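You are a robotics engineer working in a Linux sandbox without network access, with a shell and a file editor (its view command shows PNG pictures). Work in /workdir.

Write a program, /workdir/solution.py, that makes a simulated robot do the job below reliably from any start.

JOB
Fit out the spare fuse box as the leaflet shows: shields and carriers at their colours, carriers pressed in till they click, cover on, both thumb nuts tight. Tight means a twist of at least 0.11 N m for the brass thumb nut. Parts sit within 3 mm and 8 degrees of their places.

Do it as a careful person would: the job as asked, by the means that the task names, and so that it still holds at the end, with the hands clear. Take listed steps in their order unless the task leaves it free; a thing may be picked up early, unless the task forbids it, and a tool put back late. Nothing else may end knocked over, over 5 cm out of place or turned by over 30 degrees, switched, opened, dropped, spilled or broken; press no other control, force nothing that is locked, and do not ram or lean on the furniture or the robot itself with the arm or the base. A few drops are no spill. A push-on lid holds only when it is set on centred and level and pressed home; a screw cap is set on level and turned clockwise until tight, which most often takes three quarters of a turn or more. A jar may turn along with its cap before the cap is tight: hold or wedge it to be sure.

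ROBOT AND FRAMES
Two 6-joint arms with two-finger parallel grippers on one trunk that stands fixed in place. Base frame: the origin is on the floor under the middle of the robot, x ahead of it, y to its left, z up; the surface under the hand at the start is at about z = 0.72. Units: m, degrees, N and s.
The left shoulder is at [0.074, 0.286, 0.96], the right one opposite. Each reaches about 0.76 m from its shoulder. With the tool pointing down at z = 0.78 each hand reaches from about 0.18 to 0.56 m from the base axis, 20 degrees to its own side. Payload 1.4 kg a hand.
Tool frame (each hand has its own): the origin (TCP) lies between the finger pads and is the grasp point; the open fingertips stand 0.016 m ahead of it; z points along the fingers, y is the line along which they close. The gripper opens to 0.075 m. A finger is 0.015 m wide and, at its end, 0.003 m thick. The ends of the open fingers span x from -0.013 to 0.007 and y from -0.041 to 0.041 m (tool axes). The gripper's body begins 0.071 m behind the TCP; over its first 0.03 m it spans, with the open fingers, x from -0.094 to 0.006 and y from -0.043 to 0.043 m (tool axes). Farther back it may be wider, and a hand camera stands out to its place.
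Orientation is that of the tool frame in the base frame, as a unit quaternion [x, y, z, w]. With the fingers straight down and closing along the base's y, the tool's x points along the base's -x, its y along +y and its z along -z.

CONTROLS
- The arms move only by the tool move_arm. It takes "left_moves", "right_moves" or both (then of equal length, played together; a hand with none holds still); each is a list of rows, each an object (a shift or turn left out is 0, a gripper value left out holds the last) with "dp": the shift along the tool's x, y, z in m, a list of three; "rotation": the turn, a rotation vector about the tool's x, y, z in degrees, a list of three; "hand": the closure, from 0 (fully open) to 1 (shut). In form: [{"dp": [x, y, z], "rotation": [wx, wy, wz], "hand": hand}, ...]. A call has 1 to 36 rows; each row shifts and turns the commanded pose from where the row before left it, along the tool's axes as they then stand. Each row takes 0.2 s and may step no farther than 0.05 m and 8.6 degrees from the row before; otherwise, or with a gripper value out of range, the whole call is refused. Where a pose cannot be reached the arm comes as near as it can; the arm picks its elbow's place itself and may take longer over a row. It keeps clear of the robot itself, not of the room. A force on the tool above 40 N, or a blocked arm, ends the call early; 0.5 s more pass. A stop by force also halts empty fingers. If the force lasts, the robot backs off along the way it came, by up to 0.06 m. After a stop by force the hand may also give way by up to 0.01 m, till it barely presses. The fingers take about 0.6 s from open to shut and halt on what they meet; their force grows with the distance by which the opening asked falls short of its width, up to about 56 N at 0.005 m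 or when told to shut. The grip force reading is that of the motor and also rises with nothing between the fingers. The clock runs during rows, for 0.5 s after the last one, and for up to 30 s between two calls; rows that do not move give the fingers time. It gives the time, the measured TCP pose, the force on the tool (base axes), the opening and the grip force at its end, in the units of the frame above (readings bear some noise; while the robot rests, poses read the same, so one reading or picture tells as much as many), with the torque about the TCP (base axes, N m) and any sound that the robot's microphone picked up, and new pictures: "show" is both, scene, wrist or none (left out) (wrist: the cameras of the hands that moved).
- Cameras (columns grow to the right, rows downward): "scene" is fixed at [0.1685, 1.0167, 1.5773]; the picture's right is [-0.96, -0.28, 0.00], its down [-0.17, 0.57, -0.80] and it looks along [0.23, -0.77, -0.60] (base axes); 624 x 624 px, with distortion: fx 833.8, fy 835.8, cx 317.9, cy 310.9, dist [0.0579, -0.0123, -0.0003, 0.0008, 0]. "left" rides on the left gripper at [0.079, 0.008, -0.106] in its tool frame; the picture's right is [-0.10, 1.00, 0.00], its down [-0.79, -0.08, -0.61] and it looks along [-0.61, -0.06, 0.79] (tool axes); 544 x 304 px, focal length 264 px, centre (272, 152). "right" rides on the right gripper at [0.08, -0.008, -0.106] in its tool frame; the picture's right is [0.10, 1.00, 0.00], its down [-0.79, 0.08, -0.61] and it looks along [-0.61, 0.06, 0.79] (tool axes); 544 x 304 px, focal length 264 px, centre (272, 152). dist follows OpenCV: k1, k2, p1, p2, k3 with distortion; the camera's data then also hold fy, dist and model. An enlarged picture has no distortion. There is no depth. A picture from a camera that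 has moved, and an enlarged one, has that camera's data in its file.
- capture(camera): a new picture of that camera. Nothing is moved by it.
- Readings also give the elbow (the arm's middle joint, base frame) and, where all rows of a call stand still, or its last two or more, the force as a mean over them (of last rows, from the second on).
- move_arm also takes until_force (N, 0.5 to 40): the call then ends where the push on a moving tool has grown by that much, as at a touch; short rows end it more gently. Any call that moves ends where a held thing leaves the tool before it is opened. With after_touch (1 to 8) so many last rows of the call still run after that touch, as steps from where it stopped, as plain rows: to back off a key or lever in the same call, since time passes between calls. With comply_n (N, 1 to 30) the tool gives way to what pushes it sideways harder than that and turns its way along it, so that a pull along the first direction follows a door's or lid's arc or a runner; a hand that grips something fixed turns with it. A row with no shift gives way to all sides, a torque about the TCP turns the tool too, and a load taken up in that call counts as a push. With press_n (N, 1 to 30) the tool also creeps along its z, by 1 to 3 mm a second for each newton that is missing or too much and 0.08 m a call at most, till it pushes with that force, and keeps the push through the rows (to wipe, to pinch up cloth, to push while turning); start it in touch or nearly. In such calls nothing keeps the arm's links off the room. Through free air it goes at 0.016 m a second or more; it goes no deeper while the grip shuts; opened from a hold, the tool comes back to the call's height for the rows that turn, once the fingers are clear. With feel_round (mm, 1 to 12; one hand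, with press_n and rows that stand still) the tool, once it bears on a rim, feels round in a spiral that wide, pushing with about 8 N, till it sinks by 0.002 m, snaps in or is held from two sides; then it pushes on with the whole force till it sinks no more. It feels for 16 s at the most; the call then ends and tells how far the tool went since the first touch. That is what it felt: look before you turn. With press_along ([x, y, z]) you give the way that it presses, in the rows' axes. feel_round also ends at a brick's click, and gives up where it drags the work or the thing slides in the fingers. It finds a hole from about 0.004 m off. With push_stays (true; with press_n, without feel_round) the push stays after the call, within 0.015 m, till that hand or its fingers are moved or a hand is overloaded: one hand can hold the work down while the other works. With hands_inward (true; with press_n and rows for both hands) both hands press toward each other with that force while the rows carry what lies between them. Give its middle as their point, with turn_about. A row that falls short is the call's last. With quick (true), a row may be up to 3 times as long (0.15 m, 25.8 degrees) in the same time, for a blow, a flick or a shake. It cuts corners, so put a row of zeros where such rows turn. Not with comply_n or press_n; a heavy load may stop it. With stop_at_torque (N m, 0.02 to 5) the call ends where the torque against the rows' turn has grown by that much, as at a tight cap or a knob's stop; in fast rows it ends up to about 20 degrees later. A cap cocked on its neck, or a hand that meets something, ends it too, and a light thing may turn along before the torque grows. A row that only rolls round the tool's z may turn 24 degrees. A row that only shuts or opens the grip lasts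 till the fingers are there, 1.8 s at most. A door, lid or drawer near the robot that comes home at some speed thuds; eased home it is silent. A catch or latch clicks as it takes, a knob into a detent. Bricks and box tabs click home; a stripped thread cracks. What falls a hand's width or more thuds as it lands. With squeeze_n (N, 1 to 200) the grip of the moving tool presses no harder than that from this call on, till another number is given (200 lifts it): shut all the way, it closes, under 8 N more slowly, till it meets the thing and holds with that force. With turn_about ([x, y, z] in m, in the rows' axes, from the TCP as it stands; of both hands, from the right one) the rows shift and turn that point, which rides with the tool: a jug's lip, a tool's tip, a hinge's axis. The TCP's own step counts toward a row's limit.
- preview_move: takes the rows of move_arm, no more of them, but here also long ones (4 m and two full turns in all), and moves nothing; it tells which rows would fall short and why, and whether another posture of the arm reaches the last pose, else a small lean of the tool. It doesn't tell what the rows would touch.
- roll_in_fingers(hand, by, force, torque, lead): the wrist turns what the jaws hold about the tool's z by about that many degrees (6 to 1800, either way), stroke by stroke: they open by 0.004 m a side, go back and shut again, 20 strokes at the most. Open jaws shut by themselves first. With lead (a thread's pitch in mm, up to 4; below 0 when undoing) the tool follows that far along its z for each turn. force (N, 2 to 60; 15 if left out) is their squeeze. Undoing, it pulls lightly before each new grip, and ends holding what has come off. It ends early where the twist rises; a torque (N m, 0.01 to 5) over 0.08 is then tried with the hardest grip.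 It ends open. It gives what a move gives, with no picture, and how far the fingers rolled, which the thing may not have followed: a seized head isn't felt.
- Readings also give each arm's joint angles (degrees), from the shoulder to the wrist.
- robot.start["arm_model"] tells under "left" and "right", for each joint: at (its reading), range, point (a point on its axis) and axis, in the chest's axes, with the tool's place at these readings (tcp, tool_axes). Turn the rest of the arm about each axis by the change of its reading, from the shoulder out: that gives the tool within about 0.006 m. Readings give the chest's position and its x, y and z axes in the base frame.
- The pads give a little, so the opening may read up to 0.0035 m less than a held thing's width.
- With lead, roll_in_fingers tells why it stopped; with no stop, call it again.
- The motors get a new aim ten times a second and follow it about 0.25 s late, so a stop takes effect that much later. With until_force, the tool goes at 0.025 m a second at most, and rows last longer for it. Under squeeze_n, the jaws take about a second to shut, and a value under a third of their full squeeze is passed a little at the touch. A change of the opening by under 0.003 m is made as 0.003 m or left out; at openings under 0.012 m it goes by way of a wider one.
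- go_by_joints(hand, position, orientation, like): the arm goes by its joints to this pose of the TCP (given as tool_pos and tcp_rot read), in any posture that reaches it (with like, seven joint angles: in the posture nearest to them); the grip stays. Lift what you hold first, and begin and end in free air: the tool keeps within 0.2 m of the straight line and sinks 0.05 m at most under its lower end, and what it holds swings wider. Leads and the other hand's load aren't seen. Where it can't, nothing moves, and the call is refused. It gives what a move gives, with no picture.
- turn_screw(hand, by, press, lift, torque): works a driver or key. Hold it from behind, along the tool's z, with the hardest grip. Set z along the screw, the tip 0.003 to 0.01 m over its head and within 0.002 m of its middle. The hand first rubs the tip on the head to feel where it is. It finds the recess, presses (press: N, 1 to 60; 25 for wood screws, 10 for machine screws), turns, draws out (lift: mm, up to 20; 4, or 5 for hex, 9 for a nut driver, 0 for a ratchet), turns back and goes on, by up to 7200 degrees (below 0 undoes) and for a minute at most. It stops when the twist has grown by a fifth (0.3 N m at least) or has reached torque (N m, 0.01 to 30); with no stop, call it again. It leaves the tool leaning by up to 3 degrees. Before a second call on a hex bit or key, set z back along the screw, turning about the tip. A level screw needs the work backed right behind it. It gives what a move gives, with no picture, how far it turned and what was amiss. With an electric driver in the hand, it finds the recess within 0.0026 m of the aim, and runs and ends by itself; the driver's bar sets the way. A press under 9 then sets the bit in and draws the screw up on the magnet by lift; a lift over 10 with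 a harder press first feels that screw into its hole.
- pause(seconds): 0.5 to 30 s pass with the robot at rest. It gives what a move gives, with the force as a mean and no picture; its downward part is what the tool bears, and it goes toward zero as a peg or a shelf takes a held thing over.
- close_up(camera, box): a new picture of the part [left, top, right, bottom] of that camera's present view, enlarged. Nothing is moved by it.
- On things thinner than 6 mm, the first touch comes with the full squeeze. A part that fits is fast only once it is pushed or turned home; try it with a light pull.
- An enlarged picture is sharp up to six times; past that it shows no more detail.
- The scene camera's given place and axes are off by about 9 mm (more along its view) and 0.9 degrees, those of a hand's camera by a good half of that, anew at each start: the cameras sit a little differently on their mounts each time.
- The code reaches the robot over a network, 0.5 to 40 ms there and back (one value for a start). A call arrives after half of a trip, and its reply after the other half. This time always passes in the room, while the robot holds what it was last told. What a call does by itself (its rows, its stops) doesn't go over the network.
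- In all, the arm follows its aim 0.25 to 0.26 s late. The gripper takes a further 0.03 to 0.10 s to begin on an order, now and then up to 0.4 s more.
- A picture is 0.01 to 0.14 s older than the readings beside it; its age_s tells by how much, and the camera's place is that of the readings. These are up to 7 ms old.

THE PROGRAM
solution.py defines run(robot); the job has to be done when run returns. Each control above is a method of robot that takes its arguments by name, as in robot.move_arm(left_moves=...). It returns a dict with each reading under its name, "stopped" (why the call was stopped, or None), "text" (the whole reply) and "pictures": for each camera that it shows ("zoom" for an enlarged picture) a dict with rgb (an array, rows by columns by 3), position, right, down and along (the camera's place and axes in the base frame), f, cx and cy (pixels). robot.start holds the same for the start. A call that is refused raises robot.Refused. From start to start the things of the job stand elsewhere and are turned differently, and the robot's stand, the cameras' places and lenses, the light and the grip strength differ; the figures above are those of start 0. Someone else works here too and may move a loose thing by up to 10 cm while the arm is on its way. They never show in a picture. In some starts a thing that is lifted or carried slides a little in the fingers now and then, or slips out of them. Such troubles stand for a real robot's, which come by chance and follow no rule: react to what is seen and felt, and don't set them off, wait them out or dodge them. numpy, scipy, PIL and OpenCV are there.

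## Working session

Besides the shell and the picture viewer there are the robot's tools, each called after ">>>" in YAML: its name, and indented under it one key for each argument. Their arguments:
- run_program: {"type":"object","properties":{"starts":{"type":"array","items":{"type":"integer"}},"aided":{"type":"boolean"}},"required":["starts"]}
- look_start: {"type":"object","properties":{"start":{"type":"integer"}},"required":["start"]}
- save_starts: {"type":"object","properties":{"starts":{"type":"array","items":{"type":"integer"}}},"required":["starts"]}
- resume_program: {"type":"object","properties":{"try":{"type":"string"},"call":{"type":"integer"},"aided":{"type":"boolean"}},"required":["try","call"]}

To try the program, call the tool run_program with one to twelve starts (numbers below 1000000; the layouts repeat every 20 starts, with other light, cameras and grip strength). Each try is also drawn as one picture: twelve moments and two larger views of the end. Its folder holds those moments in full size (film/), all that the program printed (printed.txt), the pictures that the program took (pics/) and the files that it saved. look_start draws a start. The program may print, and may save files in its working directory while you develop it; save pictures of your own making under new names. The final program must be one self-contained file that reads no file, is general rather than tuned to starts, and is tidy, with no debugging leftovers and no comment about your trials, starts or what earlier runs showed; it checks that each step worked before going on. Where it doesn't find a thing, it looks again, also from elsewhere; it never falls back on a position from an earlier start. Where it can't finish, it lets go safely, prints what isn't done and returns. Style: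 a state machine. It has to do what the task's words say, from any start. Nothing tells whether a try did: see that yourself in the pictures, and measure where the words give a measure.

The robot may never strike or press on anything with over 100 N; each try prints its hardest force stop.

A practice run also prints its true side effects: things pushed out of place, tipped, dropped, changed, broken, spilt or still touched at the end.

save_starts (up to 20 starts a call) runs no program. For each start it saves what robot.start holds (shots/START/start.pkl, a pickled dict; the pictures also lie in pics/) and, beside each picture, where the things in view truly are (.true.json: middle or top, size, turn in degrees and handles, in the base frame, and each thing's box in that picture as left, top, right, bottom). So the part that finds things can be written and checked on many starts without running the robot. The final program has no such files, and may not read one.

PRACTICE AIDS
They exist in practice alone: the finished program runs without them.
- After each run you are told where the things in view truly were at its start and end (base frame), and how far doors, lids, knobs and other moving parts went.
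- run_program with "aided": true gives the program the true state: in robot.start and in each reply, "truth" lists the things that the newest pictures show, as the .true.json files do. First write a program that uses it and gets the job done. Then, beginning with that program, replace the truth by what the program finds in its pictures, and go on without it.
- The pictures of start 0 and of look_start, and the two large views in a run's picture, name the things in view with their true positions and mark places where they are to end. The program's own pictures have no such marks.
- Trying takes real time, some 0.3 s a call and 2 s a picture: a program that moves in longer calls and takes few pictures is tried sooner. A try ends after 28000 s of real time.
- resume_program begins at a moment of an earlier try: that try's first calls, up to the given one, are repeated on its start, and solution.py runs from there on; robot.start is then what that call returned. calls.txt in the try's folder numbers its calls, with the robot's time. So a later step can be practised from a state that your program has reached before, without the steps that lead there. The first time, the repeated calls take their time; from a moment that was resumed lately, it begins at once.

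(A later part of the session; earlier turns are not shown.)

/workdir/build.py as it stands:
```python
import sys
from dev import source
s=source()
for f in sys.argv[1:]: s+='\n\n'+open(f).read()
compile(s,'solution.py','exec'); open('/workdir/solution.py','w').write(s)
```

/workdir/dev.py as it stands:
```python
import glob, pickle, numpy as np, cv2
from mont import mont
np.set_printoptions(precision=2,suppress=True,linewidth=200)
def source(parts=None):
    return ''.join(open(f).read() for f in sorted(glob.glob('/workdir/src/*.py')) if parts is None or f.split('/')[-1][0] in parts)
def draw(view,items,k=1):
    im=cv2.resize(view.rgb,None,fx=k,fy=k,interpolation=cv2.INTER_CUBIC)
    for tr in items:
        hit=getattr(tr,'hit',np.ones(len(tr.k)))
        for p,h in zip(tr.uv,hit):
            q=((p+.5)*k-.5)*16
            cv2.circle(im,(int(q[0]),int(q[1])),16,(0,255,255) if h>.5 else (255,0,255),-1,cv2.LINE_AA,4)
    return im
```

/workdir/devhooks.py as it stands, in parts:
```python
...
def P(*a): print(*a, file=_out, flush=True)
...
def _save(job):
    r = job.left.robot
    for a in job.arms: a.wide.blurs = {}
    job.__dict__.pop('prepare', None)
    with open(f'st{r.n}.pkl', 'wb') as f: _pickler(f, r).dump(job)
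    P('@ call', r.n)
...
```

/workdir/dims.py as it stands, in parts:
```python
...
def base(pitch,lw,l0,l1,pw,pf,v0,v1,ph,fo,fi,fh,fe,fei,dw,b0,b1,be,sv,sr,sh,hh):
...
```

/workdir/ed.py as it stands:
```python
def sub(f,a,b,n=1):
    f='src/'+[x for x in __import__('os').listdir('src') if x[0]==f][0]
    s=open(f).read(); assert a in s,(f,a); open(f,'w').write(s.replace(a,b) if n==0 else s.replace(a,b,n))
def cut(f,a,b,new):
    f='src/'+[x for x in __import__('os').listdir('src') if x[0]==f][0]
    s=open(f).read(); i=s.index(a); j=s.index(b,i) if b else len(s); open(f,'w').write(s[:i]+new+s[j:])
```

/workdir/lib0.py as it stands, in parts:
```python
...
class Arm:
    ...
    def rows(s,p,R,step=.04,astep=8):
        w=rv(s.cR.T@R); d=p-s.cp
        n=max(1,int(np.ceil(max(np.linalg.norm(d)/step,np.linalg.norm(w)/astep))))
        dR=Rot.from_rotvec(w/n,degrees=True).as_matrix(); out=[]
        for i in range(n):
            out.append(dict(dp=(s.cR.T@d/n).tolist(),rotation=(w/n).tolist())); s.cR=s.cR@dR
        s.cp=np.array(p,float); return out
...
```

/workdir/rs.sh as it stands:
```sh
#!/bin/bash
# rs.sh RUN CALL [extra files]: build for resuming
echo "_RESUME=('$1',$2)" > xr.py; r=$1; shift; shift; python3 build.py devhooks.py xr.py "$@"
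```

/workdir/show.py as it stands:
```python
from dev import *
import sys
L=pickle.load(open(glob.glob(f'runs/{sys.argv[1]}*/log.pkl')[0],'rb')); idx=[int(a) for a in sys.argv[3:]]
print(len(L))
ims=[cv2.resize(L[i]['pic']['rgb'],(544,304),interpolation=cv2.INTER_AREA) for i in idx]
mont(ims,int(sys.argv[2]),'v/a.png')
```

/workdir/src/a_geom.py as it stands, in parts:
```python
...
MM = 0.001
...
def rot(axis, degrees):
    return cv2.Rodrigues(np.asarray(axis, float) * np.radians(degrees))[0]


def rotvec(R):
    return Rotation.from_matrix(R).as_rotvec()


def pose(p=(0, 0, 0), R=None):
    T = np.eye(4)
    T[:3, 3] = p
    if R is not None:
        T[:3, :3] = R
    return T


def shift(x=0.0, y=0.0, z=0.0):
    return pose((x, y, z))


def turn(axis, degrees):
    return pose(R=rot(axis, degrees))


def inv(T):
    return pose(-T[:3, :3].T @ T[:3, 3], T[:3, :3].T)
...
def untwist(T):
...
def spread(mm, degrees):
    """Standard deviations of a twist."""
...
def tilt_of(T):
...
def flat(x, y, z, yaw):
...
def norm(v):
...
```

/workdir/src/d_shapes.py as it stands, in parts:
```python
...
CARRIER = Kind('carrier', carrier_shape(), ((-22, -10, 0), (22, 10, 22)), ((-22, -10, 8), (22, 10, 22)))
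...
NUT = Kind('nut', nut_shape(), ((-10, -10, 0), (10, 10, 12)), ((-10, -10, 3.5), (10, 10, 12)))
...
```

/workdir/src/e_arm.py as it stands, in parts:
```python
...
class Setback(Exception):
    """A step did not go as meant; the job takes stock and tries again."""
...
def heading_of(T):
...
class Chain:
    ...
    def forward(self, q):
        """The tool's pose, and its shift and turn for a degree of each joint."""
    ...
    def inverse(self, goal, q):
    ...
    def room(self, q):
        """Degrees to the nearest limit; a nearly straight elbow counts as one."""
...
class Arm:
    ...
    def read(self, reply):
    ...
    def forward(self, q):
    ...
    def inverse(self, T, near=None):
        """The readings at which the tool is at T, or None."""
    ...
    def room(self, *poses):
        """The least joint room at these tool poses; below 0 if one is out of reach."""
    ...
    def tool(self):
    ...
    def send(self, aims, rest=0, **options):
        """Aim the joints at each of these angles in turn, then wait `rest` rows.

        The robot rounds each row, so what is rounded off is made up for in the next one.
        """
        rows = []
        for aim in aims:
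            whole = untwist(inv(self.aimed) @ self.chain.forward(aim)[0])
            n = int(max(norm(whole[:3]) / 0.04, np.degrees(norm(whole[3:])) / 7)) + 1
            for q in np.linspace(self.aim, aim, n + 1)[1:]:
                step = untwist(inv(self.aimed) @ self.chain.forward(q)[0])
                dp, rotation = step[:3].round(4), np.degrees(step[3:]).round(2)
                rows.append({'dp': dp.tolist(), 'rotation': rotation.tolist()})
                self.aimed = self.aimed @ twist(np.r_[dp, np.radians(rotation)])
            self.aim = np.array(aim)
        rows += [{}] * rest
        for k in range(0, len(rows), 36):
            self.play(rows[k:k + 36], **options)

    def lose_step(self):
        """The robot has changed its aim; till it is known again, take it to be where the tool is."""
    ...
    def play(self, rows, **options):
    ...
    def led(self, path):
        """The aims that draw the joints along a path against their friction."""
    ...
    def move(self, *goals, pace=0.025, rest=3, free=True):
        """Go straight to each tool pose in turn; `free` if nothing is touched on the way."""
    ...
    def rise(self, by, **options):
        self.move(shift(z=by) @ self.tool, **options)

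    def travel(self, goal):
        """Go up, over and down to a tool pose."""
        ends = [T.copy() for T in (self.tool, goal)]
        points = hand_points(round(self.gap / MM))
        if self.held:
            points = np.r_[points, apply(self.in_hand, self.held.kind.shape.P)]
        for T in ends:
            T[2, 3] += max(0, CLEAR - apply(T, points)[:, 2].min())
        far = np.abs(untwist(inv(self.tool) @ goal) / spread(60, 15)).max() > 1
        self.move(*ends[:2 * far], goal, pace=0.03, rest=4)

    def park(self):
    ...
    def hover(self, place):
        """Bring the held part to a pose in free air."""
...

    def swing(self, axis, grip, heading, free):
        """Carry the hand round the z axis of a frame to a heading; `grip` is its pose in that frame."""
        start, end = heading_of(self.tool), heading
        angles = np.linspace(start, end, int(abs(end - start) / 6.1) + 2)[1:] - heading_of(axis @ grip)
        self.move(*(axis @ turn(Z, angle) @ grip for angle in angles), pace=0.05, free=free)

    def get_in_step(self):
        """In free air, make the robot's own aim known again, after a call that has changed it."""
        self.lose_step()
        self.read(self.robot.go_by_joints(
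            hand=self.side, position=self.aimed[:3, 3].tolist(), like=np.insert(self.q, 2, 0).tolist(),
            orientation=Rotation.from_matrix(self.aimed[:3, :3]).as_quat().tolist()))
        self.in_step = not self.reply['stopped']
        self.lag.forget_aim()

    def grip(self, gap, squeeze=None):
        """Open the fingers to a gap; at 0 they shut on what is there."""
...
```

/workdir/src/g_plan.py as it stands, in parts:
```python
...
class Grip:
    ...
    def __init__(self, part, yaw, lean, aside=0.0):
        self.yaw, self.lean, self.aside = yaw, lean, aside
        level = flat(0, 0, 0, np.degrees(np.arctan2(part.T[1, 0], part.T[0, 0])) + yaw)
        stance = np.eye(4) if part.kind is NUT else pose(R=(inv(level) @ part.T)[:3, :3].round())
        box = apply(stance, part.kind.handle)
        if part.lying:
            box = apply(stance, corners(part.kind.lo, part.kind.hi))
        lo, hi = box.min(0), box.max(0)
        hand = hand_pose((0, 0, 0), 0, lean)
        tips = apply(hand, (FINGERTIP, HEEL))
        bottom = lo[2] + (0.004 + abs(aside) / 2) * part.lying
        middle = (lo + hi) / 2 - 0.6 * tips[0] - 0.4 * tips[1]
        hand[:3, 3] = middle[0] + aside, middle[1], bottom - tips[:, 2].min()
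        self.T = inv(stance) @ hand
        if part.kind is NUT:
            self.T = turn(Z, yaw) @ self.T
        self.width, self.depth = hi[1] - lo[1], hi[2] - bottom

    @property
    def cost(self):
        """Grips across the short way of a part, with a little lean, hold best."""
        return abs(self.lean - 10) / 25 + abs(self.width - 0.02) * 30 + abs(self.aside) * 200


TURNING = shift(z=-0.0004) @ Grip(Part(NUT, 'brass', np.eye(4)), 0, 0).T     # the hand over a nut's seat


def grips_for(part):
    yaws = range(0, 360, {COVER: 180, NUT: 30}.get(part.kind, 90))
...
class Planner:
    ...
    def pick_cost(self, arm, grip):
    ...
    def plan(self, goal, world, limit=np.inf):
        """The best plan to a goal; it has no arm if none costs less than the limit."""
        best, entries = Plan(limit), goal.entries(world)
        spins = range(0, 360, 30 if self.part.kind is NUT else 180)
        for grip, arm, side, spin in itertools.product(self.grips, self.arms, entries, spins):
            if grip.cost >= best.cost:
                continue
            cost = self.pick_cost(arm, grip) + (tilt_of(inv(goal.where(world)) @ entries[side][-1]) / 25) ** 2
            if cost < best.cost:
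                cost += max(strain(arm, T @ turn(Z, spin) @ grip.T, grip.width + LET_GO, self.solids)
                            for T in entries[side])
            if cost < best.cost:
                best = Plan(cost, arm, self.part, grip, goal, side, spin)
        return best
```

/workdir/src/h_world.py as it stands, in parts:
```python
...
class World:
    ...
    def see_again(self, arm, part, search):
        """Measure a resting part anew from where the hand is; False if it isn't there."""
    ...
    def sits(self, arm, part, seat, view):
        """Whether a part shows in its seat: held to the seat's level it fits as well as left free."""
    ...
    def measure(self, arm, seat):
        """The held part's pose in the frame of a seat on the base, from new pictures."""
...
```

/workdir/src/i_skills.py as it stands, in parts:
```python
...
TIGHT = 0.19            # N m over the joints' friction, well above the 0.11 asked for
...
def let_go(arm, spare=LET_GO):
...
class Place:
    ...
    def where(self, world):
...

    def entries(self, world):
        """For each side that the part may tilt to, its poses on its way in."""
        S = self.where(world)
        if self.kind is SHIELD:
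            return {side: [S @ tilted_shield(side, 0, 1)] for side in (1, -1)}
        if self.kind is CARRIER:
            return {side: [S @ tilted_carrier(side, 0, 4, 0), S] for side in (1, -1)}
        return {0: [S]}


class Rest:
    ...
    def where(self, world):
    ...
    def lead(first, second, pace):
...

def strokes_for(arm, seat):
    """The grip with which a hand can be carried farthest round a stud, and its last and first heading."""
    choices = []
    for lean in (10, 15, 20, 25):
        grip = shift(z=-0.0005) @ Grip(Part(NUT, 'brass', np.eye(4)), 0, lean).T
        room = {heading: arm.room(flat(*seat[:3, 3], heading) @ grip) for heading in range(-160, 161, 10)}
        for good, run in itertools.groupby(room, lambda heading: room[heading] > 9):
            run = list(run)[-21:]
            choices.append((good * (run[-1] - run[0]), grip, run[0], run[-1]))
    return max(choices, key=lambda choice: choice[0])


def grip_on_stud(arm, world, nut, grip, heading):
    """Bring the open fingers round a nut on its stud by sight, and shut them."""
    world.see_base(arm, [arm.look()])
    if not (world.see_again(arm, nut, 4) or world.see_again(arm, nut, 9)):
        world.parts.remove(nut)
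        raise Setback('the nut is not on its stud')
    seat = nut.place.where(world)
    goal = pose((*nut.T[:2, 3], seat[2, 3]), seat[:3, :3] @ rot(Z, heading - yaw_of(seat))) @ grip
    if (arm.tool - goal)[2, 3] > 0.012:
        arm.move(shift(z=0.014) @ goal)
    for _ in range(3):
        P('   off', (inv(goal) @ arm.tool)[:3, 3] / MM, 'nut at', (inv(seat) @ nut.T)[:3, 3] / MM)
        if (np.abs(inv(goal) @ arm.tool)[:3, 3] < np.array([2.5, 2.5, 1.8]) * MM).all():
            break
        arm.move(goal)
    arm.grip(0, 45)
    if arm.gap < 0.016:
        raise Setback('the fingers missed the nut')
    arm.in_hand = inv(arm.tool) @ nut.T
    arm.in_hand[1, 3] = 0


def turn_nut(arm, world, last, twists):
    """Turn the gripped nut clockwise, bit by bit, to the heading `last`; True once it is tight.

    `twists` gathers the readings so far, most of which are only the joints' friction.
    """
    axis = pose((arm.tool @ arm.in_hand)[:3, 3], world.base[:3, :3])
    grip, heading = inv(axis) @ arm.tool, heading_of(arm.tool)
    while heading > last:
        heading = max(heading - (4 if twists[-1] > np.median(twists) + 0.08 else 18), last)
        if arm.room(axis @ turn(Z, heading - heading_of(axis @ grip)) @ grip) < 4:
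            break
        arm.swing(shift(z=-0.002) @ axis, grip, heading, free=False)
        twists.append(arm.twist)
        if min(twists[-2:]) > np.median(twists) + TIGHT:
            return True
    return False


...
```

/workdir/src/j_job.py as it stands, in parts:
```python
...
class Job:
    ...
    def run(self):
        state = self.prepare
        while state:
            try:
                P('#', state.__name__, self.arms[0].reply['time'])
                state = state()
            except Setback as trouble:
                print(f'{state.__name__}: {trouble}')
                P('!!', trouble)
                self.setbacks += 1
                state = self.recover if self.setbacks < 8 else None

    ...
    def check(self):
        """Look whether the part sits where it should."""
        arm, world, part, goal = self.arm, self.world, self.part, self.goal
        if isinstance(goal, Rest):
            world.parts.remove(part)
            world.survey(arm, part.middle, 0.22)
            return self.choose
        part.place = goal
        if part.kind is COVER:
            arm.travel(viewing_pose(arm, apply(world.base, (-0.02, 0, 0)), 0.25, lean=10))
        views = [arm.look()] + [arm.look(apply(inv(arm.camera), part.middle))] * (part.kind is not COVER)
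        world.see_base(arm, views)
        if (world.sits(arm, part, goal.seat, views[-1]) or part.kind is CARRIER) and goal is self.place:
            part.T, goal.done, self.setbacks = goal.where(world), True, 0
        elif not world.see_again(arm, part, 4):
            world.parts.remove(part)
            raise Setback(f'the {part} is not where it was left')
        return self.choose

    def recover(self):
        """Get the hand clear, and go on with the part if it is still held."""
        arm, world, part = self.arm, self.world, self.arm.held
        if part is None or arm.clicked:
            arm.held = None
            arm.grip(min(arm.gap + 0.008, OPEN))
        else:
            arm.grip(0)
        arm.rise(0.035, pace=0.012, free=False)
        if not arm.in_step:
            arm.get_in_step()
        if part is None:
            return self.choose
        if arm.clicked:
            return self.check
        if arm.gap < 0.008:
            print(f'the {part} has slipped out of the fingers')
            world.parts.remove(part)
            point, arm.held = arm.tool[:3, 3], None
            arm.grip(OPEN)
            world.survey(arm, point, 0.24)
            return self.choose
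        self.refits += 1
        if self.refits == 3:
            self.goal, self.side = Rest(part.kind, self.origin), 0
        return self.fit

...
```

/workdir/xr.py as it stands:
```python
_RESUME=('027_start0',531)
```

```bash
cd /workdir && grep -n -e held -e ' nut ' -e '   base' runs/035_start0/log.txt | sed -n '1,30p;62,100p' | cut -c1-110; python3 show.py 035 4 5 7 9 11 13 15 19 21 23 25 27 29
```

```text
3:== brass nut -> brass nut right 1.8 0 35 0
5:   see brass nut 0.75 [-1.68  0.33  1.11 -0.24 -1.08  0.02]
7:   see brass nut 0.74 [-1.06 -0.88 -0.21 -0.22  0.12 -0.06]
9:   see brass nut 0.75 [-2.25  0.28  0.45 -0.22  1.98 -0.02]
12:   held 0.78 [ 0.43  0.4   0.56  3.06 -1.44  0.01]
14:   held 0.78 [-0.23 -0.05  0.04  1.14  1.27 -0.  ]
15:   base 0.82 1 190 [-0.96  0.51  0.76 -0.2  -0.69 -0.53]
16:  nut [-1.89 -0.62] [11.68]
17:   held 0.80 [-0.26  0.16  0.01  0.23  1.23 -0.  ]
18:   base 0.82 1 196 [-0.46  1.2  -0.68  0.1  -0.1   0.08]
19:  nut [ 2.96 -1.  ] [11.37]
20:   held 0.65 [-2.19  0.94 -0.04 -1.07  8.6   0.01]
21:   base 0.82 1 187 [0.35 0.36 1.04 0.37 0.04 0.06]
22:  nut [-0.29  1.05] [11.17]
23:   held 0.70 [ 0.47  0.35 -0.1  -0.46 -0.59  0.03]
24:   base 0.82 1 204 [0.58 0.09 0.08 0.17 0.03 0.43]
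25:  nut [ 4.62 -5.83] [9.81]
26:   held 0.68 [ 0.88  0.46 -0.32 -0.86  0.7  -0.01]
27:   base 0.82 1 193 [-0.83  0.34  0.08  0.01  0.11 -0.31]
28:  nut [4.8  2.32] [18.88]
29:   held 0.72 [-0.65 -0.47  0.31 -1.25 -1.14  0.01]
30:   base 0.80 1 226 [-0.12 -0.3   0.37 -0.04 -0.16 -0.2 ]
31:  nut [ 0.03 -2.38] [13.63]
32:   held 0.72 [-0.7  -0.4   0.07 -0.65  0.63  0.01]
33:   base 0.82 1 203 [ 1.87 -2.06 -2.16 -0.01  0.36  0.19]
34:  nut [-1.25  0.62] [10.9]
35:   held 0.70 [-1.32 -0.65 -0.32 -1.73  2.84 -0.03]
36:   base 0.79 1 191 [-0.66 -1.09  0.51 -0.13 -0.09 -0.11]
37:  nut [ 7.54 -2.29] [6.24]
38:   held 0.74 [ 0.61  0.16 -0.54 -2.7   1.9  -0.03]
81:   see brass nut 0.74 [-1.55  0.05 -0.21 -0.53  0.22 -0.15]
83:   see brass nut 0.76 [-0.22  0.71 -0.06 -0.06  2.22 -0.05]
86:   held 0.80 [ 1.78 -0.31 -0.57 -0.17 -0.91 -0.  ]
88:   held 0.78 [ 0.27 -0.07 -0.07 -0.19 -0.44 -0.  ]
89:   base 0.82 1 192 [ 0.92 -0.95 -1.85 -0.43 -0.08 -0.15]
90:  nut [-2.96  2.71] [15.59]
91:   held 0.80 [-0.02 -0.01  0.01 -0.29  0.38 -0.  ]
92:   base 0.82 1 185 [ 1.15 -0.9  -0.08 -0.04 -0.02 -0.1 ]
93:  nut [1.93 4.03] [11.59]
94:   held 0.80 [ 0.06  0.06 -0.09 -0.09  0.21 -0.  ]
95:   base 0.81 1 186 [ 0.02  0.11  1.2   0.12 -0.06 -0.01]
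96:  nut [1.98 3.44] [11.52]
97:   held 0.78 [ 0.01  0.02 -0.02 -0.05  0.05 -0.  ]
98:   base 0.82 1 186 [-0.5  -0.17 -1.05 -0.15  0.09 -0.03]
99:  nut [2.21 3.54] [11.45]
100:   held 0.78 [-0.15 -0.12  0.07 -0.05  0.04 -0.  ]
101:   base 0.81 1 187 [ 0.37  0.15  1.44  0.12 -0.07 -0.08]
102:  nut [-0.14  0.87] [11.42]
103:   held 0.80 [-0.09 -0.03  0.05  0.02  0.04  0.  ]
104:   base 0.80 1 185 [ 0.26 -0.84 -0.72 -0.17 -0.    0.02]
105:  nut [-0.19  0.7 ] [11.47]
106:   held 0.77 [-0.09 -0.09  0.08 -0.06 -0.13  0.  ]
107:   base 0.80 1 193 [ 0.55  0.4   0.33  0.24 -0.04  0.14]
108:  nut [-1.74 -5.76] [11.31]
109:   held 0.80 [ 0.03  0.03 -0.04  0.01  0.14  0.  ]
110:   base 0.82 1 207 [-2.46  2.28 -1.32  0.02  0.04  0.15]
111:  nut [ 1.99 -0.7 ] [16.3]
112:   held 0.79 [-0.1  -0.08  0.09  0.04 -0.16  0.  ]
113:   base 0.81 1 192 [-0.44  0.32  0.35 -0.16 -0.02  0.03]
114:  nut [ 0.91 -2.28] [12.1]
115:   held 0.80 [ 0.19  0.16 -0.14  0.01  0.24  0.  ]
116:   base 0.82 1 186 [ 0.14  0.8  -0.35  0.14  0.13  0.14]
117:  nut [3.71 1.48] [11.67]
118:   held 0.80 [ 0.08  0.06 -0.06 -0.02  0.02 -0.  ]
119:   base 0.81 1 186 [ 0.58 -0.47  0.73 -0.06 -0.19  0.01]
120:  nut [3.9  1.67] [11.59]
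121:   held 0.80 [ 0.08  0.04 -0.05 -0.05  0.02 -0.  ]
122:   base 0.82 1 184 [-0.71 -0.25 -0.59 -0.07  0.08 -0.06]
123:  nut [4.17 1.94] [11.46]
90
```

View /workdir/v/a.png

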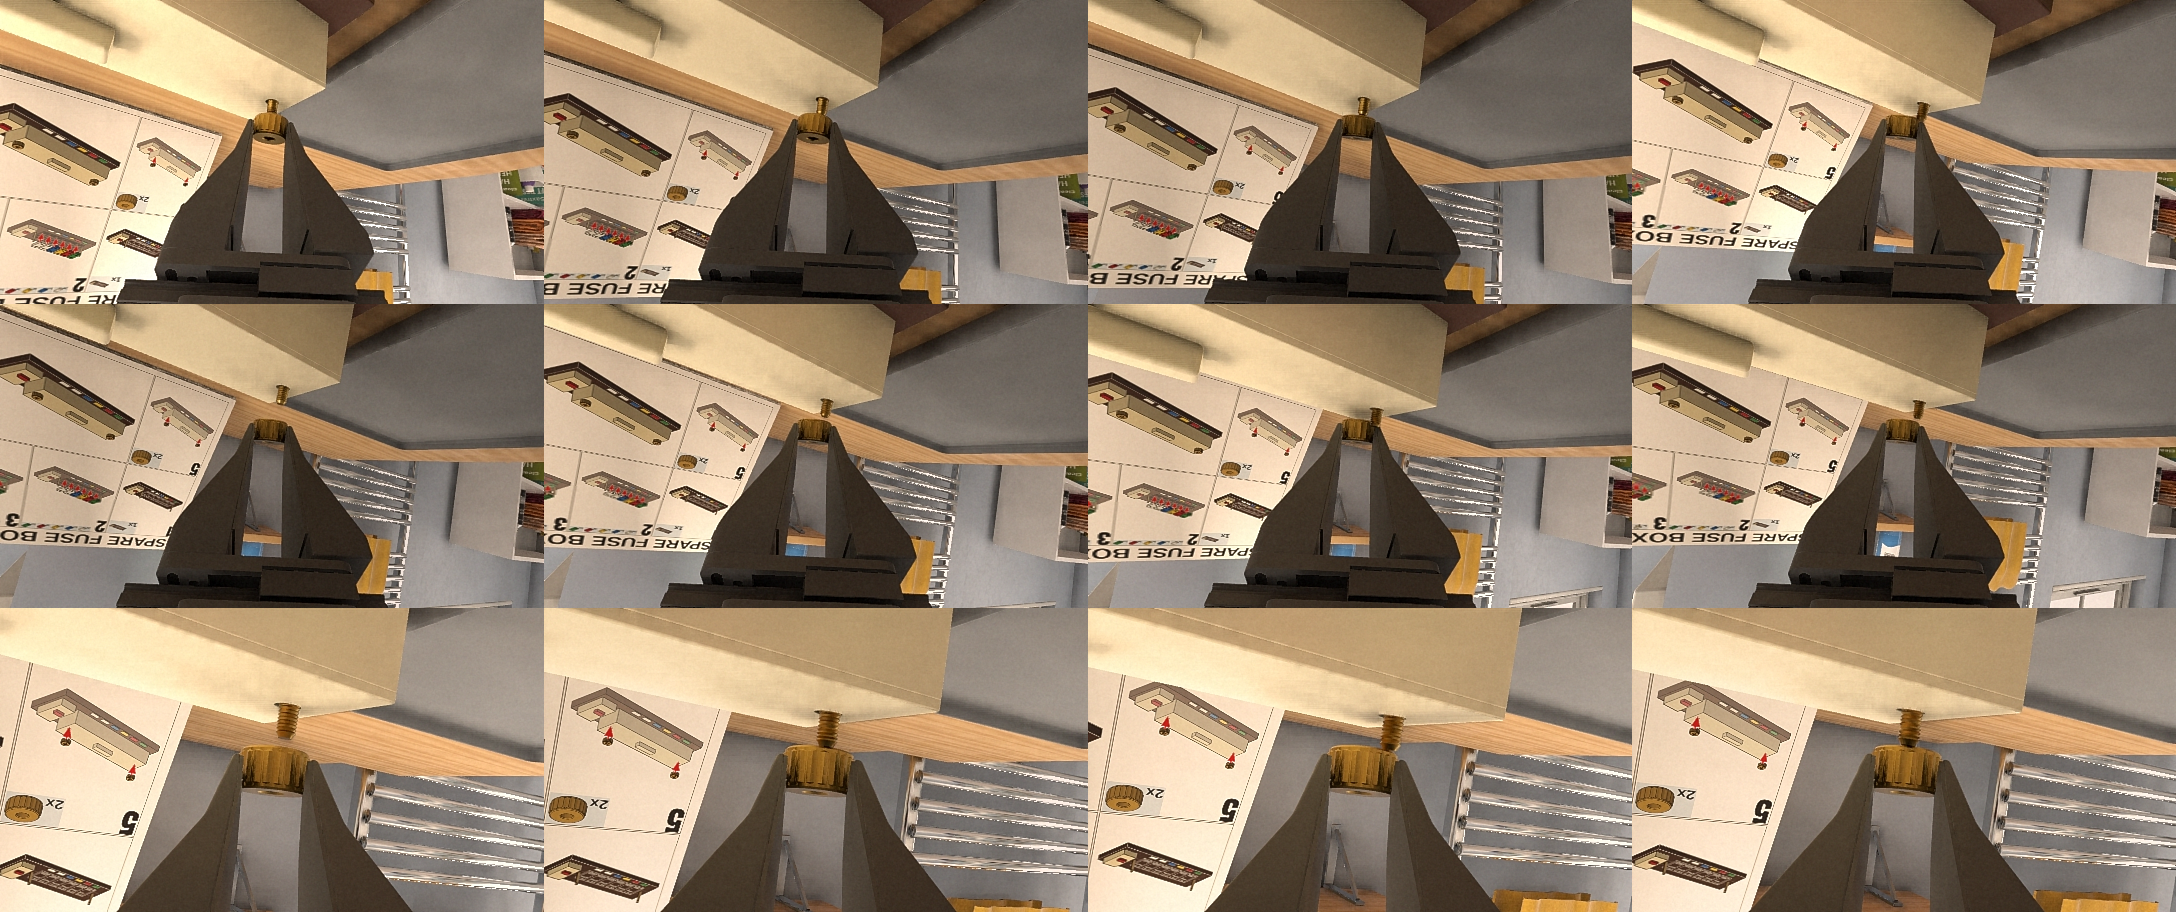

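```bash
cd /workdir && cat > x2.py <<'E'
def _prep(job):
    job.places[-2:]=job.places[-2:][::-1]
def set_nut(arm, world, place):
    def at(xy, height): return world.base @ place.seat @ pose(np.r_[xy, height] * MM)
    def meas(t):
        E=world.measure(arm, place.seat); P('  nut',t,E[:3,3]/MM,np.degrees(rotvec(E[:3,:3]))[:2]); return E[:2,3]/MM,E[2,3]/MM
    enc=lambda: (inv(world.base@place.seat)@arm.tool@arm.in_hand)[:3,3]/MM
    arm.travel(at((0, 0), 18) @ inv(arm.in_hand)); meas('high')
    rng=np.random.default_rng(1); JOB.saved=1; _save(JOB)
    for k in range(14):
        aim=rng.normal(0,.9,2)*(k>3)
        arm.hover(at(aim,13)); m,z=meas(f'hover {aim}')
        arm.lead(at(aim,6.5)); e=enc(); m,z=meas(f'down {e}')
        if z<8.5:
            P('IN'); arm.lead(at(m,13)); m,z=meas('out')
            if z<9: P('stuck'); break
            arm.hover(at((0,0),17))
        else: arm.lead(at(m,17))
    for k,(off,w) in enumerate((((3,0),5),((0,3),8),((-3,-1),12))):
        arm.hover(at(off,13)); meas('hover'); arm.lead(at(off,8)); meas('down')
        r=arm.robot.move_arm(**{arm.side+'_moves':[{}]*3},press_n=8,feel_round=w); arm.read(r); arm.lose_step()
        P([l for l in r['text'].splitlines() if not l.startswith(('left','chest','right_joint','right_elbow','right_tcp'))]); m,z=meas('felt')
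        arm.lead(at(m,16)); m,z=meas('out')
        if z<9: P('stuck'); break
        arm.get_in_step()
    raise KeyError
_p=_prep
def _prep(job): global JOB; JOB=job; _p(job)
E
./rs.sh 027_start0 531 x2.py
```

```text
(no output)
```

>>> resume_program:
  try: "027_start0"
  call: 531
  aided: true

```text
start 0: the program crashed; ended at 889 s after 85 calls; force stops 0; side effects: fb nut0 is still touched; picture: runs/036_start0/film.png
truly, at the start (base frame, m): six-way fuse base middle [0.458, -0.039, 0.755], turned -93.0 degrees; green fuse shield middle [0.462, 0.261, 0.73], turned -15.0 degrees; red fuse shield middle [0.384, 0.347, 0.73], turned -89.0 degrees; yellow fuse shield middle [0.473, 0.208, 0.73], turned -89.0 degrees; blue fuse shield middle [0.387, 0.207, 0.73], turned -89.0 degrees; white fuse shield middle [0.47, 0.348, 0.73], turned -89.0 degrees; white fuse shield middle [0.385, 0.277, 0.73], turned -89.0 degrees; fuse cover middle [0.565, 0.28, 0.75], turned -89.0 degrees; green fuse carrier middle [0.396, -0.405, 0.745], turned -90.0 degrees; red fuse carrier middle [0.482, -0.265, 0.745], turned -90.0 degrees; yellow fuse carrier middle [0.396, -0.265, 0.745], turned -90.0 degrees; blue fuse carrier middle [0.482, -0.335, 0.745], turned -90.0 degrees; white fuse carrier middle [0.396, -0.335, 0.745], turned -90.0 degrees; white fuse carrier middle [0.482, -0.405, 0.745], turned -90.0 degrees; brass thumb nut middle [0.539, -0.269, 0.73], turned -51.0 degrees; brass thumb nut middle [0.568, -0.375, 0.73], turned -90.0 degrees
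truly, at the end (base frame, m): six-way fuse base middle [0.459, -0.04, 0.755], turned -93.0 degrees; fuse cover middle [0.461, -0.014, 0.766], turned -93.0 degrees; brass thumb nut middle [0.455, -0.121, 0.793], turned -70.0 degrees; brass thumb nut middle [0.568, -0.375, 0.73], turned -90.0 degrees; fuse carrier tray middle [0.488, -0.335, 0.731], turned -90.0 degrees; fuse box leaflet middle [0.783, -0.07, 0.853], turned -93.0 degrees; fuse shield tray middle [0.477, 0.279, 0.728], turned -89.0 degrees
Traceback (most recent call last):
  File "solution.py", line 2049, in run
    try: _prep(job); job.run()
                     ~~~~~~~^^
  File "solution.py", line 1782, in run
    state = state()
  File "solution.py", line 1918, in fit
    set_nut(arm, world, goal)
    ~~~~~~~^^^^^^^^^^^^^^^^^^
  File "solution.py", line 2082, in set_nut
    raise KeyError
KeyError
```

```bash
cd /workdir; grep -v -e '   base 0.[78]' -e '   see brass nut 0.[67]' -e 'held 0.[678]' runs/036_start0/log.txt | cut -c1-450
```

```text
# choose 772.7
@ call 531
== brass nut -> brass nut right 1.0 0 10 0
# pick 772.7
   off [-1.37 -1.3  44.3 ]
   off [ 0.55 -1.72 16.13]
   off [ 0.17 -1.86  0.82]
   gap 0.0186 0.02 45.0
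# fit 778.7
  nut high [-0.39  2.72 20.88] [-0.12  3.96]
@ call 545
  nut hover [0. 0.] [ 1.64 -2.27 11.75] [ 0.23 -3.8 ]
  nut down [ 0.75 -1.69  7.33] [-0.75  0.73  7.89] [ 0.27 -4.11]
IN
  nut out [-0.75 -0.6  12.9 ] [-0.28  0.1 ]
  nut hover [ 0. -0.] [-0.24 -0.13 11.99] [0.01 0.04]
  nut down [0.25 0.33 6.51] [-0.33  0.71  5.68] [ 1.07 -3.5 ]
IN
  nut out [-0.86 -0.15 11.72] [0.03 0.84]
  nut hover [0. 0.] [ 0.17 -1.06 12.19] [-0.24  0.3 ]
  nut down [0.43 1.92 9.73] [1.27 0.11 9.34] [ 0.13 -0.  ]
  nut hover [-0.  0.] [-0.15 -0.35 11.43] [0.09 0.17]
  nut down [-0.68 -0.22  5.47] [-0.93  0.67  6.03] [0.33 0.58]
IN
  nut out [1.52 0.52 9.79] [0.95 0.29]
  nut hover [0.33 0.26] [ 0.85 -0.53 18.11] [-0.97 -0.79]
  nut down [ 0.44 -0.81  6.58] [-0.89  0.68  5.95] [-0.19  0.54]
IN
  nut out [-1.11  0.71  6.25] [-0.02  0.72]
stuck
  nut hover [ 2.14  0.46 14.82] [-0.43  0.28]
  nut down [ 2.66 -0.44  9.39] [-0.22  0.1 ]
['time: 860.0', 'right_tool_pos: [0.4567, -0.1214, 0.8114]', 'right_wrist_force: [-3.0, -3.2, 5.4]', 'right_mean force: [-0.1, -0.43, 8.8]', 'right_moment: [0.02, 0.0, 0.04]', 'right_finger_gap: 0.0175', 'right_grasp_force: 39.2', "right joints allow a turn about the tool's z of: [90.0, -150.0]", 'the right tool went since the first touch: [-0.0007, 0.0001, 0.0002]']
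  nut felt [ 2.73 -0.07  9.48] [ 0.7  -1.73]
  nut out [2.28 0.17 9.52] [-0.58  0.52]
  nut hover [-1.02  2.41 10.08] [-0.11  0.22]
  nut down [-1.02  2.73  9.05] [0.06 0.28]
['time: 885.8', 'right_tool_pos: [0.4532, -0.1196, 0.8071]', 'right_wrist_force: [-1.2, -3.2, 7.7]', 'right_mean force: [-0.26, -1.1, 8.66]', 'right_moment: [0.17, 0.0, 0.07]', 'right_finger_gap: 0.0175', 'right_grasp_force: 39.2', "right joints allow a turn about the tool's z of: [90.0, -150.0]", 'the right tool went since the first touch: [-0.0004, -0.0002, -0.0016]']
  nut felt [-0.95 -0.37  6.18] [ 1.79 -0.81]
  nut out [-0.87 -0.64  5.86] [-0.32  0.71]
stuck
```

```bash
cd /workdir && python3 - <<'E'
from ed import *
cut('i','def set_nut(','def strokes_for','''def set_nut(arm, world, place):
    """Lower the nut onto the stud's tip, again and again, till it sinks to the thread."""
    def at(xy, height):
        return place.where(world) @ pose(np.r_[xy, height] * MM)

    arm.travel(at((0, 0), 19) @ inv(arm.in_hand))
    world.measure(arm, place.seat)
    aim = np.zeros(2)
    for hop in range(12):
        arm.hover(at(aim, 13.5))
        if hop == 0:
            world.measure(arm, place.seat)
        arm.lead(at(aim, 5.5))
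        miss, z = np.split(world.measure(arm, place.seat)[:3, 3] / MM, [2])
        P('  nut', aim, miss, z)
        if z < 8.3 and norm(miss) < 3:
            return
        arm.lead(at(miss, 19), pace=0.005)
        aside = rot(Z, 130 * hop)[:2, 0] * 1.5 * (norm(miss) < 1.5)
        aim = np.clip(0.8 * aim - 0.5 * miss + aside, -3, 3)
    raise Setback('the nut does not go onto its stud')


''')
sub('g','''            cost = self.pick_cost(arm, grip) + (tilt_of(inv(goal.where(world)) @ entries[side][-1]) / 25) ** 2
''','''            cost = self.pick_cost(arm, grip) + goal.bother(grip, side)
''')
sub('i','''    def entries(self, world):
        """For each side''','''    def bother(self, grip, side):
        """A nut is brought onto its stud well only if the camera sees it from above."""
        return self.on_stud * ((grip.lean - 5) / 10) ** 2

    def entries(self, world):
        """For each side''')
sub('i','''    def entries(self, world):
        return {tilt''','''    def bother(self, grip, tilt):
        return (tilt / 22) ** 2

    def entries(self, world):
        return {tilt''')
sub('e','''        self.move(shift(z=by) @ self.tool, **options)
''','''        """Go straight up, or as nearly so as the joints allow."""
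        goal = shift(z=by) @ self.tool
        if self.room(goal) > 1.5:
            return self.move(goal, **options)
        J = self.forward(self.q)[1] * np.array([1, 1, 1, 0.05, 0.05, 0.05])[:, None]
        step = np.linalg.solve(J.T @ J + 1e-7 * np.eye(6), J[2] * by)
        end = np.clip(self.q + step, self.chain.low + 2, self.chain.high - 2)
        self.send(self.led(np.linspace(self.q, end, 5)), rest=3)
''')
sub('e','''        far = np.abs(untwist(inv(self.tool) @ goal) / spread(60, 15)).max() > 1
        self.move(*ends[:2 * far], goal, pace=0.03, rest=4)
''','''        if np.abs(untwist(inv(self.tool) @ goal) / spread(40, 15)).max() < 1:
            ends = []
        elif self.room(ends[0]) < 1.5:
            self.rise((ends.pop(0) - self.tool)[2, 3])
        self.move(*ends, goal, pace=0.03, rest=4)
''')
sub('j',"P('#', state.__name__, self.arms[0].reply['time'])","P('#', state.__name__, max(a.reply['time'] for a in self.arms))")
E
timeout 550 python3 t_plan.py 0 4 7 8 11 14 9 | cut -d'|' -f1,5-; ./rs.sh 027_start0 531
```

```text
0 [ 0.46 -0.01] | r28:3> l10:1 r10:1 6s
4 [ 0.45 -0.01] | r28:3> l10:1 r10:1 8s
7 [0.5  0.09] | r28:4> l20:3 r28:4> l20:4 8s
8 [0.49 0.15] | r35:3> l10:1 r35:4> l10:2 12s
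11 [0.51 0.1 ] | r28:4> l20:3 r20:3 8s
14 [0.42 0.2 ] | r28:3> l10:1 r28:3> l10:1 10s
9 [0.44 0.08] | r20:2> l10:1 r10:2 6s
```

>>> resume_program:
  try: "027_start0"
  call: 531
  aided: true

```text
start 0: the program ran to its end; ended at 1700 s after 509 calls; force stops 0; side effects: none; picture: runs/037_start0/film.png
truly, at the start (base frame, m): six-way fuse base middle [0.458, -0.039, 0.755], turned -93.0 degrees; green fuse shield middle [0.462, 0.261, 0.73], turned -15.0 degrees; red fuse shield middle [0.384, 0.347, 0.73], turned -89.0 degrees; yellow fuse shield middle [0.473, 0.208, 0.73], turned -89.0 degrees; blue fuse shield middle [0.387, 0.207, 0.73], turned -89.0 degrees; white fuse shield middle [0.47, 0.348, 0.73], turned -89.0 degrees; white fuse shield middle [0.385, 0.277, 0.73], turned -89.0 degrees; fuse cover middle [0.565, 0.28, 0.75], turned -89.0 degrees; green fuse carrier middle [0.396, -0.405, 0.745], turned -90.0 degrees; red fuse carrier middle [0.482, -0.265, 0.745], turned -90.0 degrees; yellow fuse carrier middle [0.396, -0.265, 0.745], turned -90.0 degrees; blue fuse carrier middle [0.482, -0.335, 0.745], turned -90.0 degrees; white fuse carrier middle [0.396, -0.335, 0.745], turned -90.0 degrees; white fuse carrier middle [0.482, -0.405, 0.745], turned -90.0 degrees; brass thumb nut middle [0.539, -0.269, 0.73], turned -51.0 degrees; brass thumb nut middle [0.568, -0.375, 0.73], turned -90.0 degrees
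truly, at the end (base frame, m): six-way fuse base middle [0.459, -0.039, 0.755], turned -93.0 degrees; fuse cover middle [0.46, -0.014, 0.766], turned -93.0 degrees; brass thumb nut middle [0.455, -0.12, 0.787], turned -78.0 degrees; brass thumb nut middle [0.465, 0.092, 0.787], turned -140.0 degrees; fuse carrier tray middle [0.488, -0.335, 0.731], turned -90.0 degrees; fuse shield tray middle [0.477, 0.279, 0.728], turned -89.0 degrees
```

```bash
cd /workdir; grep -v -e '   base 0.[78]' -e '   see brass nut 0.[67]' -e 'held 0.[678]' runs/037_start0/log.txt | cut -c1-130; cat runs/037_start0/printed.txt
```

```text
# choose 772.7
@ call 531
== brass nut -> brass nut right 2.9 0 28 0
# pick 772.7
   off [-0.92 -0.11 46.07]
   off [-1.48 -1.16 13.72]
   off [-1.56 -2.47 -1.99]
   off [ 4.12 -1.36  2.09]
   off [ 1.98 -0.08  1.6 ]
   gap 0.0173 0.02 38.6
# fit 798.9
# check 812.8
  sits brass nut 0.72 0.77 [ 0.7  -1.34  0.04 -0.   -0.01 -0.76] [-0.87 -1.5   1.76 -1.72 -2.12 -4.75]
# choose 812.8
@ call 557
== brass nut -> brass nut left 0.6 0 10 0
# pick 812.8
   off [ 5.82  0.51 53.03]
   off [ 3.66  0.78 16.76]
   off [ 3.02  0.79 16.41]
   off [-0.13  1.12  0.39]
   gap 0.0175 0.02 39.4
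# fit 834.6
  nut [0. 0.] [0.82 0.12] [8.3]
  nut [ 1.09 -0.06] [ 1.64 -1.17] [7.74]
# tighten 846.0
   off [ -2.67  -0.25 -14.39] nut at [ 0.41 -1.1   7.31]
   off [ 0.11 -0.34  0.85] nut at [ 0.41 -1.1   7.31]
  stroke 0 80 -120 [0.07 0.02 0.03 0.01 0.06 0.04 0.06 0.03 0.02 0.04 0.03 0.04]
   off [ 2.94 -1.14 -2.7 ] nut at [ 0.22 -0.95  6.1 ]
   off [ 1.53  0.01 -0.85] nut at [ 0.22 -0.95  6.1 ]
  stroke 1 80 -120 [0.02 0.06 0.08 0.06 0.08 0.01 0.04 0.03 0.06 0.04 0.06 0.08]
   off [ 0.78 -1.8  -1.02] nut at [ 0.43 -1.67  6.28]
  stroke 2 80 -120 [0.06 0.09 0.08 0.05 0.04 0.07 0.05 0.08 0.05 0.07 0.08 0.03]
   off [ 0.4   2.38 -0.65] nut at [ 0.46 -2.1   6.15]
  stroke 3 80 -120 [0.05 0.05 0.06 0.05 0.06 0.04 0.07 0.04 0.04 0.06 0.03 0.04]
   off [-0.22  0.9   0.15] nut at [ 0.41 -1.9   5.41]
  stroke 4 80 -120 [0.07 0.06 0.07 0.06 0.05 0.05 0.03 0.03 0.04 0.05 0.07 0.02]
   off [-0.03  0.96 -0.49] nut at [ 0.29 -1.58  4.59]
  stroke 5 80 -120 [0.01 0.02 0.07 0.03 0.05 0.05 0.03 0.04 0.02 0.04 0.09 0.02]
   off [ 0.46  1.19 -0.6 ] nut at [ 0.78 -0.96  3.36]
  stroke 6 80 -120 [0.08 0.03 0.03 0.05 0.03 0.03 0.03 0.04 0.02 0.08 0.03 0.07]
   off [ 1.29  0.96 -1.53] nut at [ 0.67 -1.04  2.98]
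  stroke 7 80 -120 [0.03 0.03 0.07 0.08 0.05 0.01 0.01 0.08 0.05 0.06 0.02 0.02]
   off [ 1.06  0.44 -0.51] nut at [ 0.35 -1.56  2.99]
  stroke 8 80 -120 [0.01 0.06 0.05 0.06 0.04 0.02 0.06 0.04 0.07 0.03 0.06 0.05]
   off [ 1.49  1.57 -1.07] nut at [ 0.44 -0.75  1.55]
  stroke 9 80 -120 [0.07 0.04 0.08 0.03 0.07 0.04 0.05 0.04 0.03 0.06 0.08 0.06]
   off [ 1.02 -1.3   0.11] nut at [ 0.29 -1.18  1.53]
  stroke 10 80 -120 [0.06 0.05 0.03 0.05 0.11 0.36 0.41]
# check 1237.2
  sits brass nut 0.68 0.79 [-0.08  0.39  0.02 -0.03 -0.06 -0.66] [-1.86  2.    3.5  -0.34 -2.11  0.21]
# choose 1237.2
@ call 789
# tighten 1237.2
   off [ -2.47   0.01 -13.49] nut at [ 0.14 -1.39  2.26]
   off [0.25 0.27 0.65] nut at [ 0.14 -1.39  2.26]
  stroke 0 80 -120 [0.23 0.43 0.46]
# check 1258.4
  sits brass nut 0.70 0.78 [-0.13  0.56  0.02  0.01 -0.02  0.66] [-0.91 -1.15  3.11  1.97 -2.3  -2.15]
# choose 1258.4
@ call 803
== brass nut -> brass nut right 1.2 0 10 0
# pick 1258.4
   off [ 0.64 -1.29 47.64]
   off [ 0.97 -1.86 17.46]
   off [ 0.56 -1.33  0.67]
   gap 0.0186 0.02 42.9
# fit 1277.9
  nut [0. 0.] [-0.85  0.58] [6.99]
# tighten 1287.6
   off [ -2.44  -0.06 -13.47] nut at [0.72 0.08 6.74]
   off [-0.37 -0.61  0.41] nut at [0.72 0.08 6.74]
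  stroke 0 130 -70 [0.04 0.02 0.05 0.05 0.01 0.05 0.07 0.05 0.03 0.02 0.   0.04]
   off [ 2.05 -0.19 -1.69] nut at [ 0.75 -0.12  6.05]
  stroke 1 130 -70 [0.   0.06 0.05 0.03 0.06 0.04 0.04 0.03 0.02 0.06 0.09 0.08]
   see brass nut 0.81 [-0.2   0.08 -0.41 -0.51 -0.18  0.01]
   off [ 2.47 -1.15 -3.16] nut at [0.68 0.09 5.65]
   off [-0.08 -3.01 -3.03] nut at [0.68 0.09 5.65]
   off [ 1.59 -1.22 -1.4 ] nut at [0.68 0.09 5.65]
  stroke 2 130 -70 [0.04 0.05 0.08 0.06 0.08 0.03 0.06 0.05 0.01 0.   0.03 0.03]
   off [ 4.03 -1.48 -0.91] nut at [-0.41  0.84  3.66]
   off [ 0.28  1.13 -0.25] nut at [-0.41  0.84  3.66]
  stroke 3 130 -70 [0.08 0.05 0.08 0.01 0.08 0.07 0.02 0.06 0.04 0.06 0.05 0.05]
   off [ 3.36 -0.67 -1.45] nut at [-0.    1.16  3.33]
   off [-0.02 -0.67  0.4 ] nut at [-0.    1.16  3.33]
  stroke 4 130 -70 [0.02 0.04 0.05 0.09 0.05 0.04 0.04 0.03 0.02 0.06 0.   0.06]
   off [ 2.99 -2.24 -1.59] nut at [-0.31  0.48  2.88]
   off [-0.64 -1.89 -1.  ] nut at [-0.31  0.48  2.88]
  stroke 5 130 -70 [0.05 0.05 0.05 0.08 0.07 0.07 0.06 0.06 0.05 0.08 0.04 0.05]
   off [ 3.39 -3.73 -2.18] nut at [-0.26  0.39  2.39]
   off [ 0.04 -0.19 -0.8 ] nut at [-0.26  0.39  2.39]
  stroke 6 130 -70 [0.04 0.07 0.03 0.05 0.08 0.07 0.07 0.01 0.05 0.06 0.03 0.06]
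   off [ 3.41 -0.34 -1.1 ] nut at [-0.5   1.18  1.23]
   off [-0.66 -2.42 -1.26] nut at [-0.5   1.18  1.23]
  stroke 7 130 -70 [0.07 0.05 0.05 0.06 0.03 0.06 0.05 0.06 0.04 0.02 0.07 0.03]
   off [ 2.9   0.32 -1.31] nut at [-0.31  1.18  0.84]
   off [ 0.54 -0.85 -1.13] nut at [-0.31  1.18  0.84]
  stroke 8 130 -70 [0.03 0.07 0.06 0.05 0.05 0.07 0.08 0.03 0.03 0.05 0.08 0.05]
   off [ 4.33 -1.88 -1.17] nut at [-0.44  1.25  0.15]
   off [-0.84  0.81 -0.37] nut at [-0.44  1.25  0.15]
  stroke 9 130 -70 [0.07 0.05 0.05 0.05 0.03 0.02 0.05 0.08 0.04 0.07 0.05 0.04]
   off [ 3.87 -3.92 -1.58] nut at [-0.03  0.51  0.43]
   off [0.01 1.27 0.07] nut at [-0.03  0.51  0.43]
  stroke 10 130 -70 [0.06 0.05 0.07 0.   0.06 0.1  0.06 0.3  0.41]
# check 1695.0
  sits brass nut 0.70 0.77 [-0.    0.55  0.02 -0.03  0.02 -0.89] [-1.57  0.77  2.45 -1.38 -2.74 -5.51]
# choose 1695.0
@ call 1039
# finish 1695.0
```

```bash
cd /workdir && python3 - <<'E'
from ed import *
sub('e','n = int(max(norm(whole[:3]) / 0.04, np.degrees(norm(whole[3:])) / 7)) + 1',"n = int(max(norm(whole[:3]) / 0.04, np.degrees(norm(whole[3:])) / (20 if options.get('quick') else 8))) + 1")
cut('e','    def swing(','    def get_in_step','''    def swing(self, axis, grip, heading):
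        """Carry the hand round the z axis of a frame to a heading; `grip` is its pose in that frame."""
        start, path = heading_of(self.tool), [self.q]
        for angle in np.linspace(start, heading, int(abs(heading - start) / 13) + 2)[1:]:
            path.append(self.inverse(axis @ turn(Z, angle - heading_of(axis @ grip)) @ grip, path[-1]))
            if path[-1] is None or self.chain.room(path[-1]) < 1.5:
                raise Setback(f'the {self.side} hand does not get round')
        self.send(self.led(np.array(path)), rest=1, quick=True)

''')
sub('e','''            self.play(rows[k:k + 36], **options)''','''            self.play(rows[k:k + 36], **options)''')
cut('i','def turn_nut',None,'''def turn_nut(arm, world, last, step, twists):
    """Turn the gripped nut clockwise in steps, to the heading `last`; True once it is tight.

    `twists` gathers the readings so far, most of which are only the joints' friction.
    """
    axis = pose((arm.tool @ arm.in_hand)[:3, 3], world.base[:3, :3])
    grip, heading = inv(axis) @ arm.tool, heading_of(arm.tool)
    while heading > last:
        heading = max(heading - (3 if twists[-1] > np.median(twists) + 0.08 else step), last)
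        if arm.room(axis @ turn(Z, heading - heading_of(axis @ grip)) @ grip) < 4:
            break
        arm.swing(shift(z=-0.002) @ axis, grip, heading)
        twists.append(arm.twist)
        if min(twists[-2:]) > np.median(twists) + TIGHT:
            return True
    return False


def screw_down(arm, world, nut):
    """Screw a nut down its stud, stroke by stroke, till it bears the twist; the fingers end open."""
    sweep, grip, last, first = strokes_for(arm, nut.place.where(world))
    if arm.held is nut:
        turn_nut(arm, world, heading_of(arm.tool) - 50, 25, [0.05] * 5)
        let_go(arm, 0.012)
    arm.travel(flat(*nut.place.where(world)[:3, 3] + 0.022 * Z, first) @ grip)
    arm.grip(0.032)
    twists = [0.05] * 5
    for stroke in range(4000 // max(sweep, 60)):
        grip_on_stud(arm, world, nut, grip, first)
        n = len(twists)
        tight = turn_nut(arm, world, last, sweep if nut.place.height(world, nut) > 0.003 else 25, twists)
        P('  stroke', stroke, first, last, np.array(twists[n:]))
        arm.grip(0.032)
        if tight:
            return arm.rise(0.04, pace=0.012, free=False)
        arm.swing(nut.place.where(world), grip, first)
    raise Setback('the nut does not get tight')
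''')
sub('i','''    def bother(self, grip, side):''','''    def height(self, world, part):
        return (inv(self.where(world)) @ part.T)[2, 3]

    def bother(self, grip, side):''')
sub('i','arm.grip(0, 45)\n    if arm.gap < 0.016','arm.grip(0, 40)\n    if arm.gap < 0.016')
cut('j','        if (world.sits(','    def recover','''        if part.kind is NUT:
            seated = world.see_again(arm, part, 4) and goal.height(world, part) < 0.004
        else:
            seated = world.sits(arm, part, goal.seat, views[-1]) or part.kind is CARRIER
        if seated and goal is self.place:
            part.T, goal.done, self.setbacks = goal.where(world), True, 0
        elif not (world.see_again(arm, part, 4) or world.see_again(arm, part, 10)):
            world.parts.remove(part)
            raise Setback(f'the {part} is not where it was left')
        elif goal is self.place:
            raise Setback(f'the {goal} does not sit well')
        return self.choose

''')
sub('j','''        if part is None or arm.clicked:
            arm.held = None''','''        if part is None or arm.clicked or part.place:
            arm.held = None''')
sub('j','''        if part is None:
            return self.choose
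        if arm.clicked:''','''        if part is None or part.place:
            return self.choose
        if arm.clicked:''')
E
python3 build.py devhooks.py
```

```text
(no output)
```

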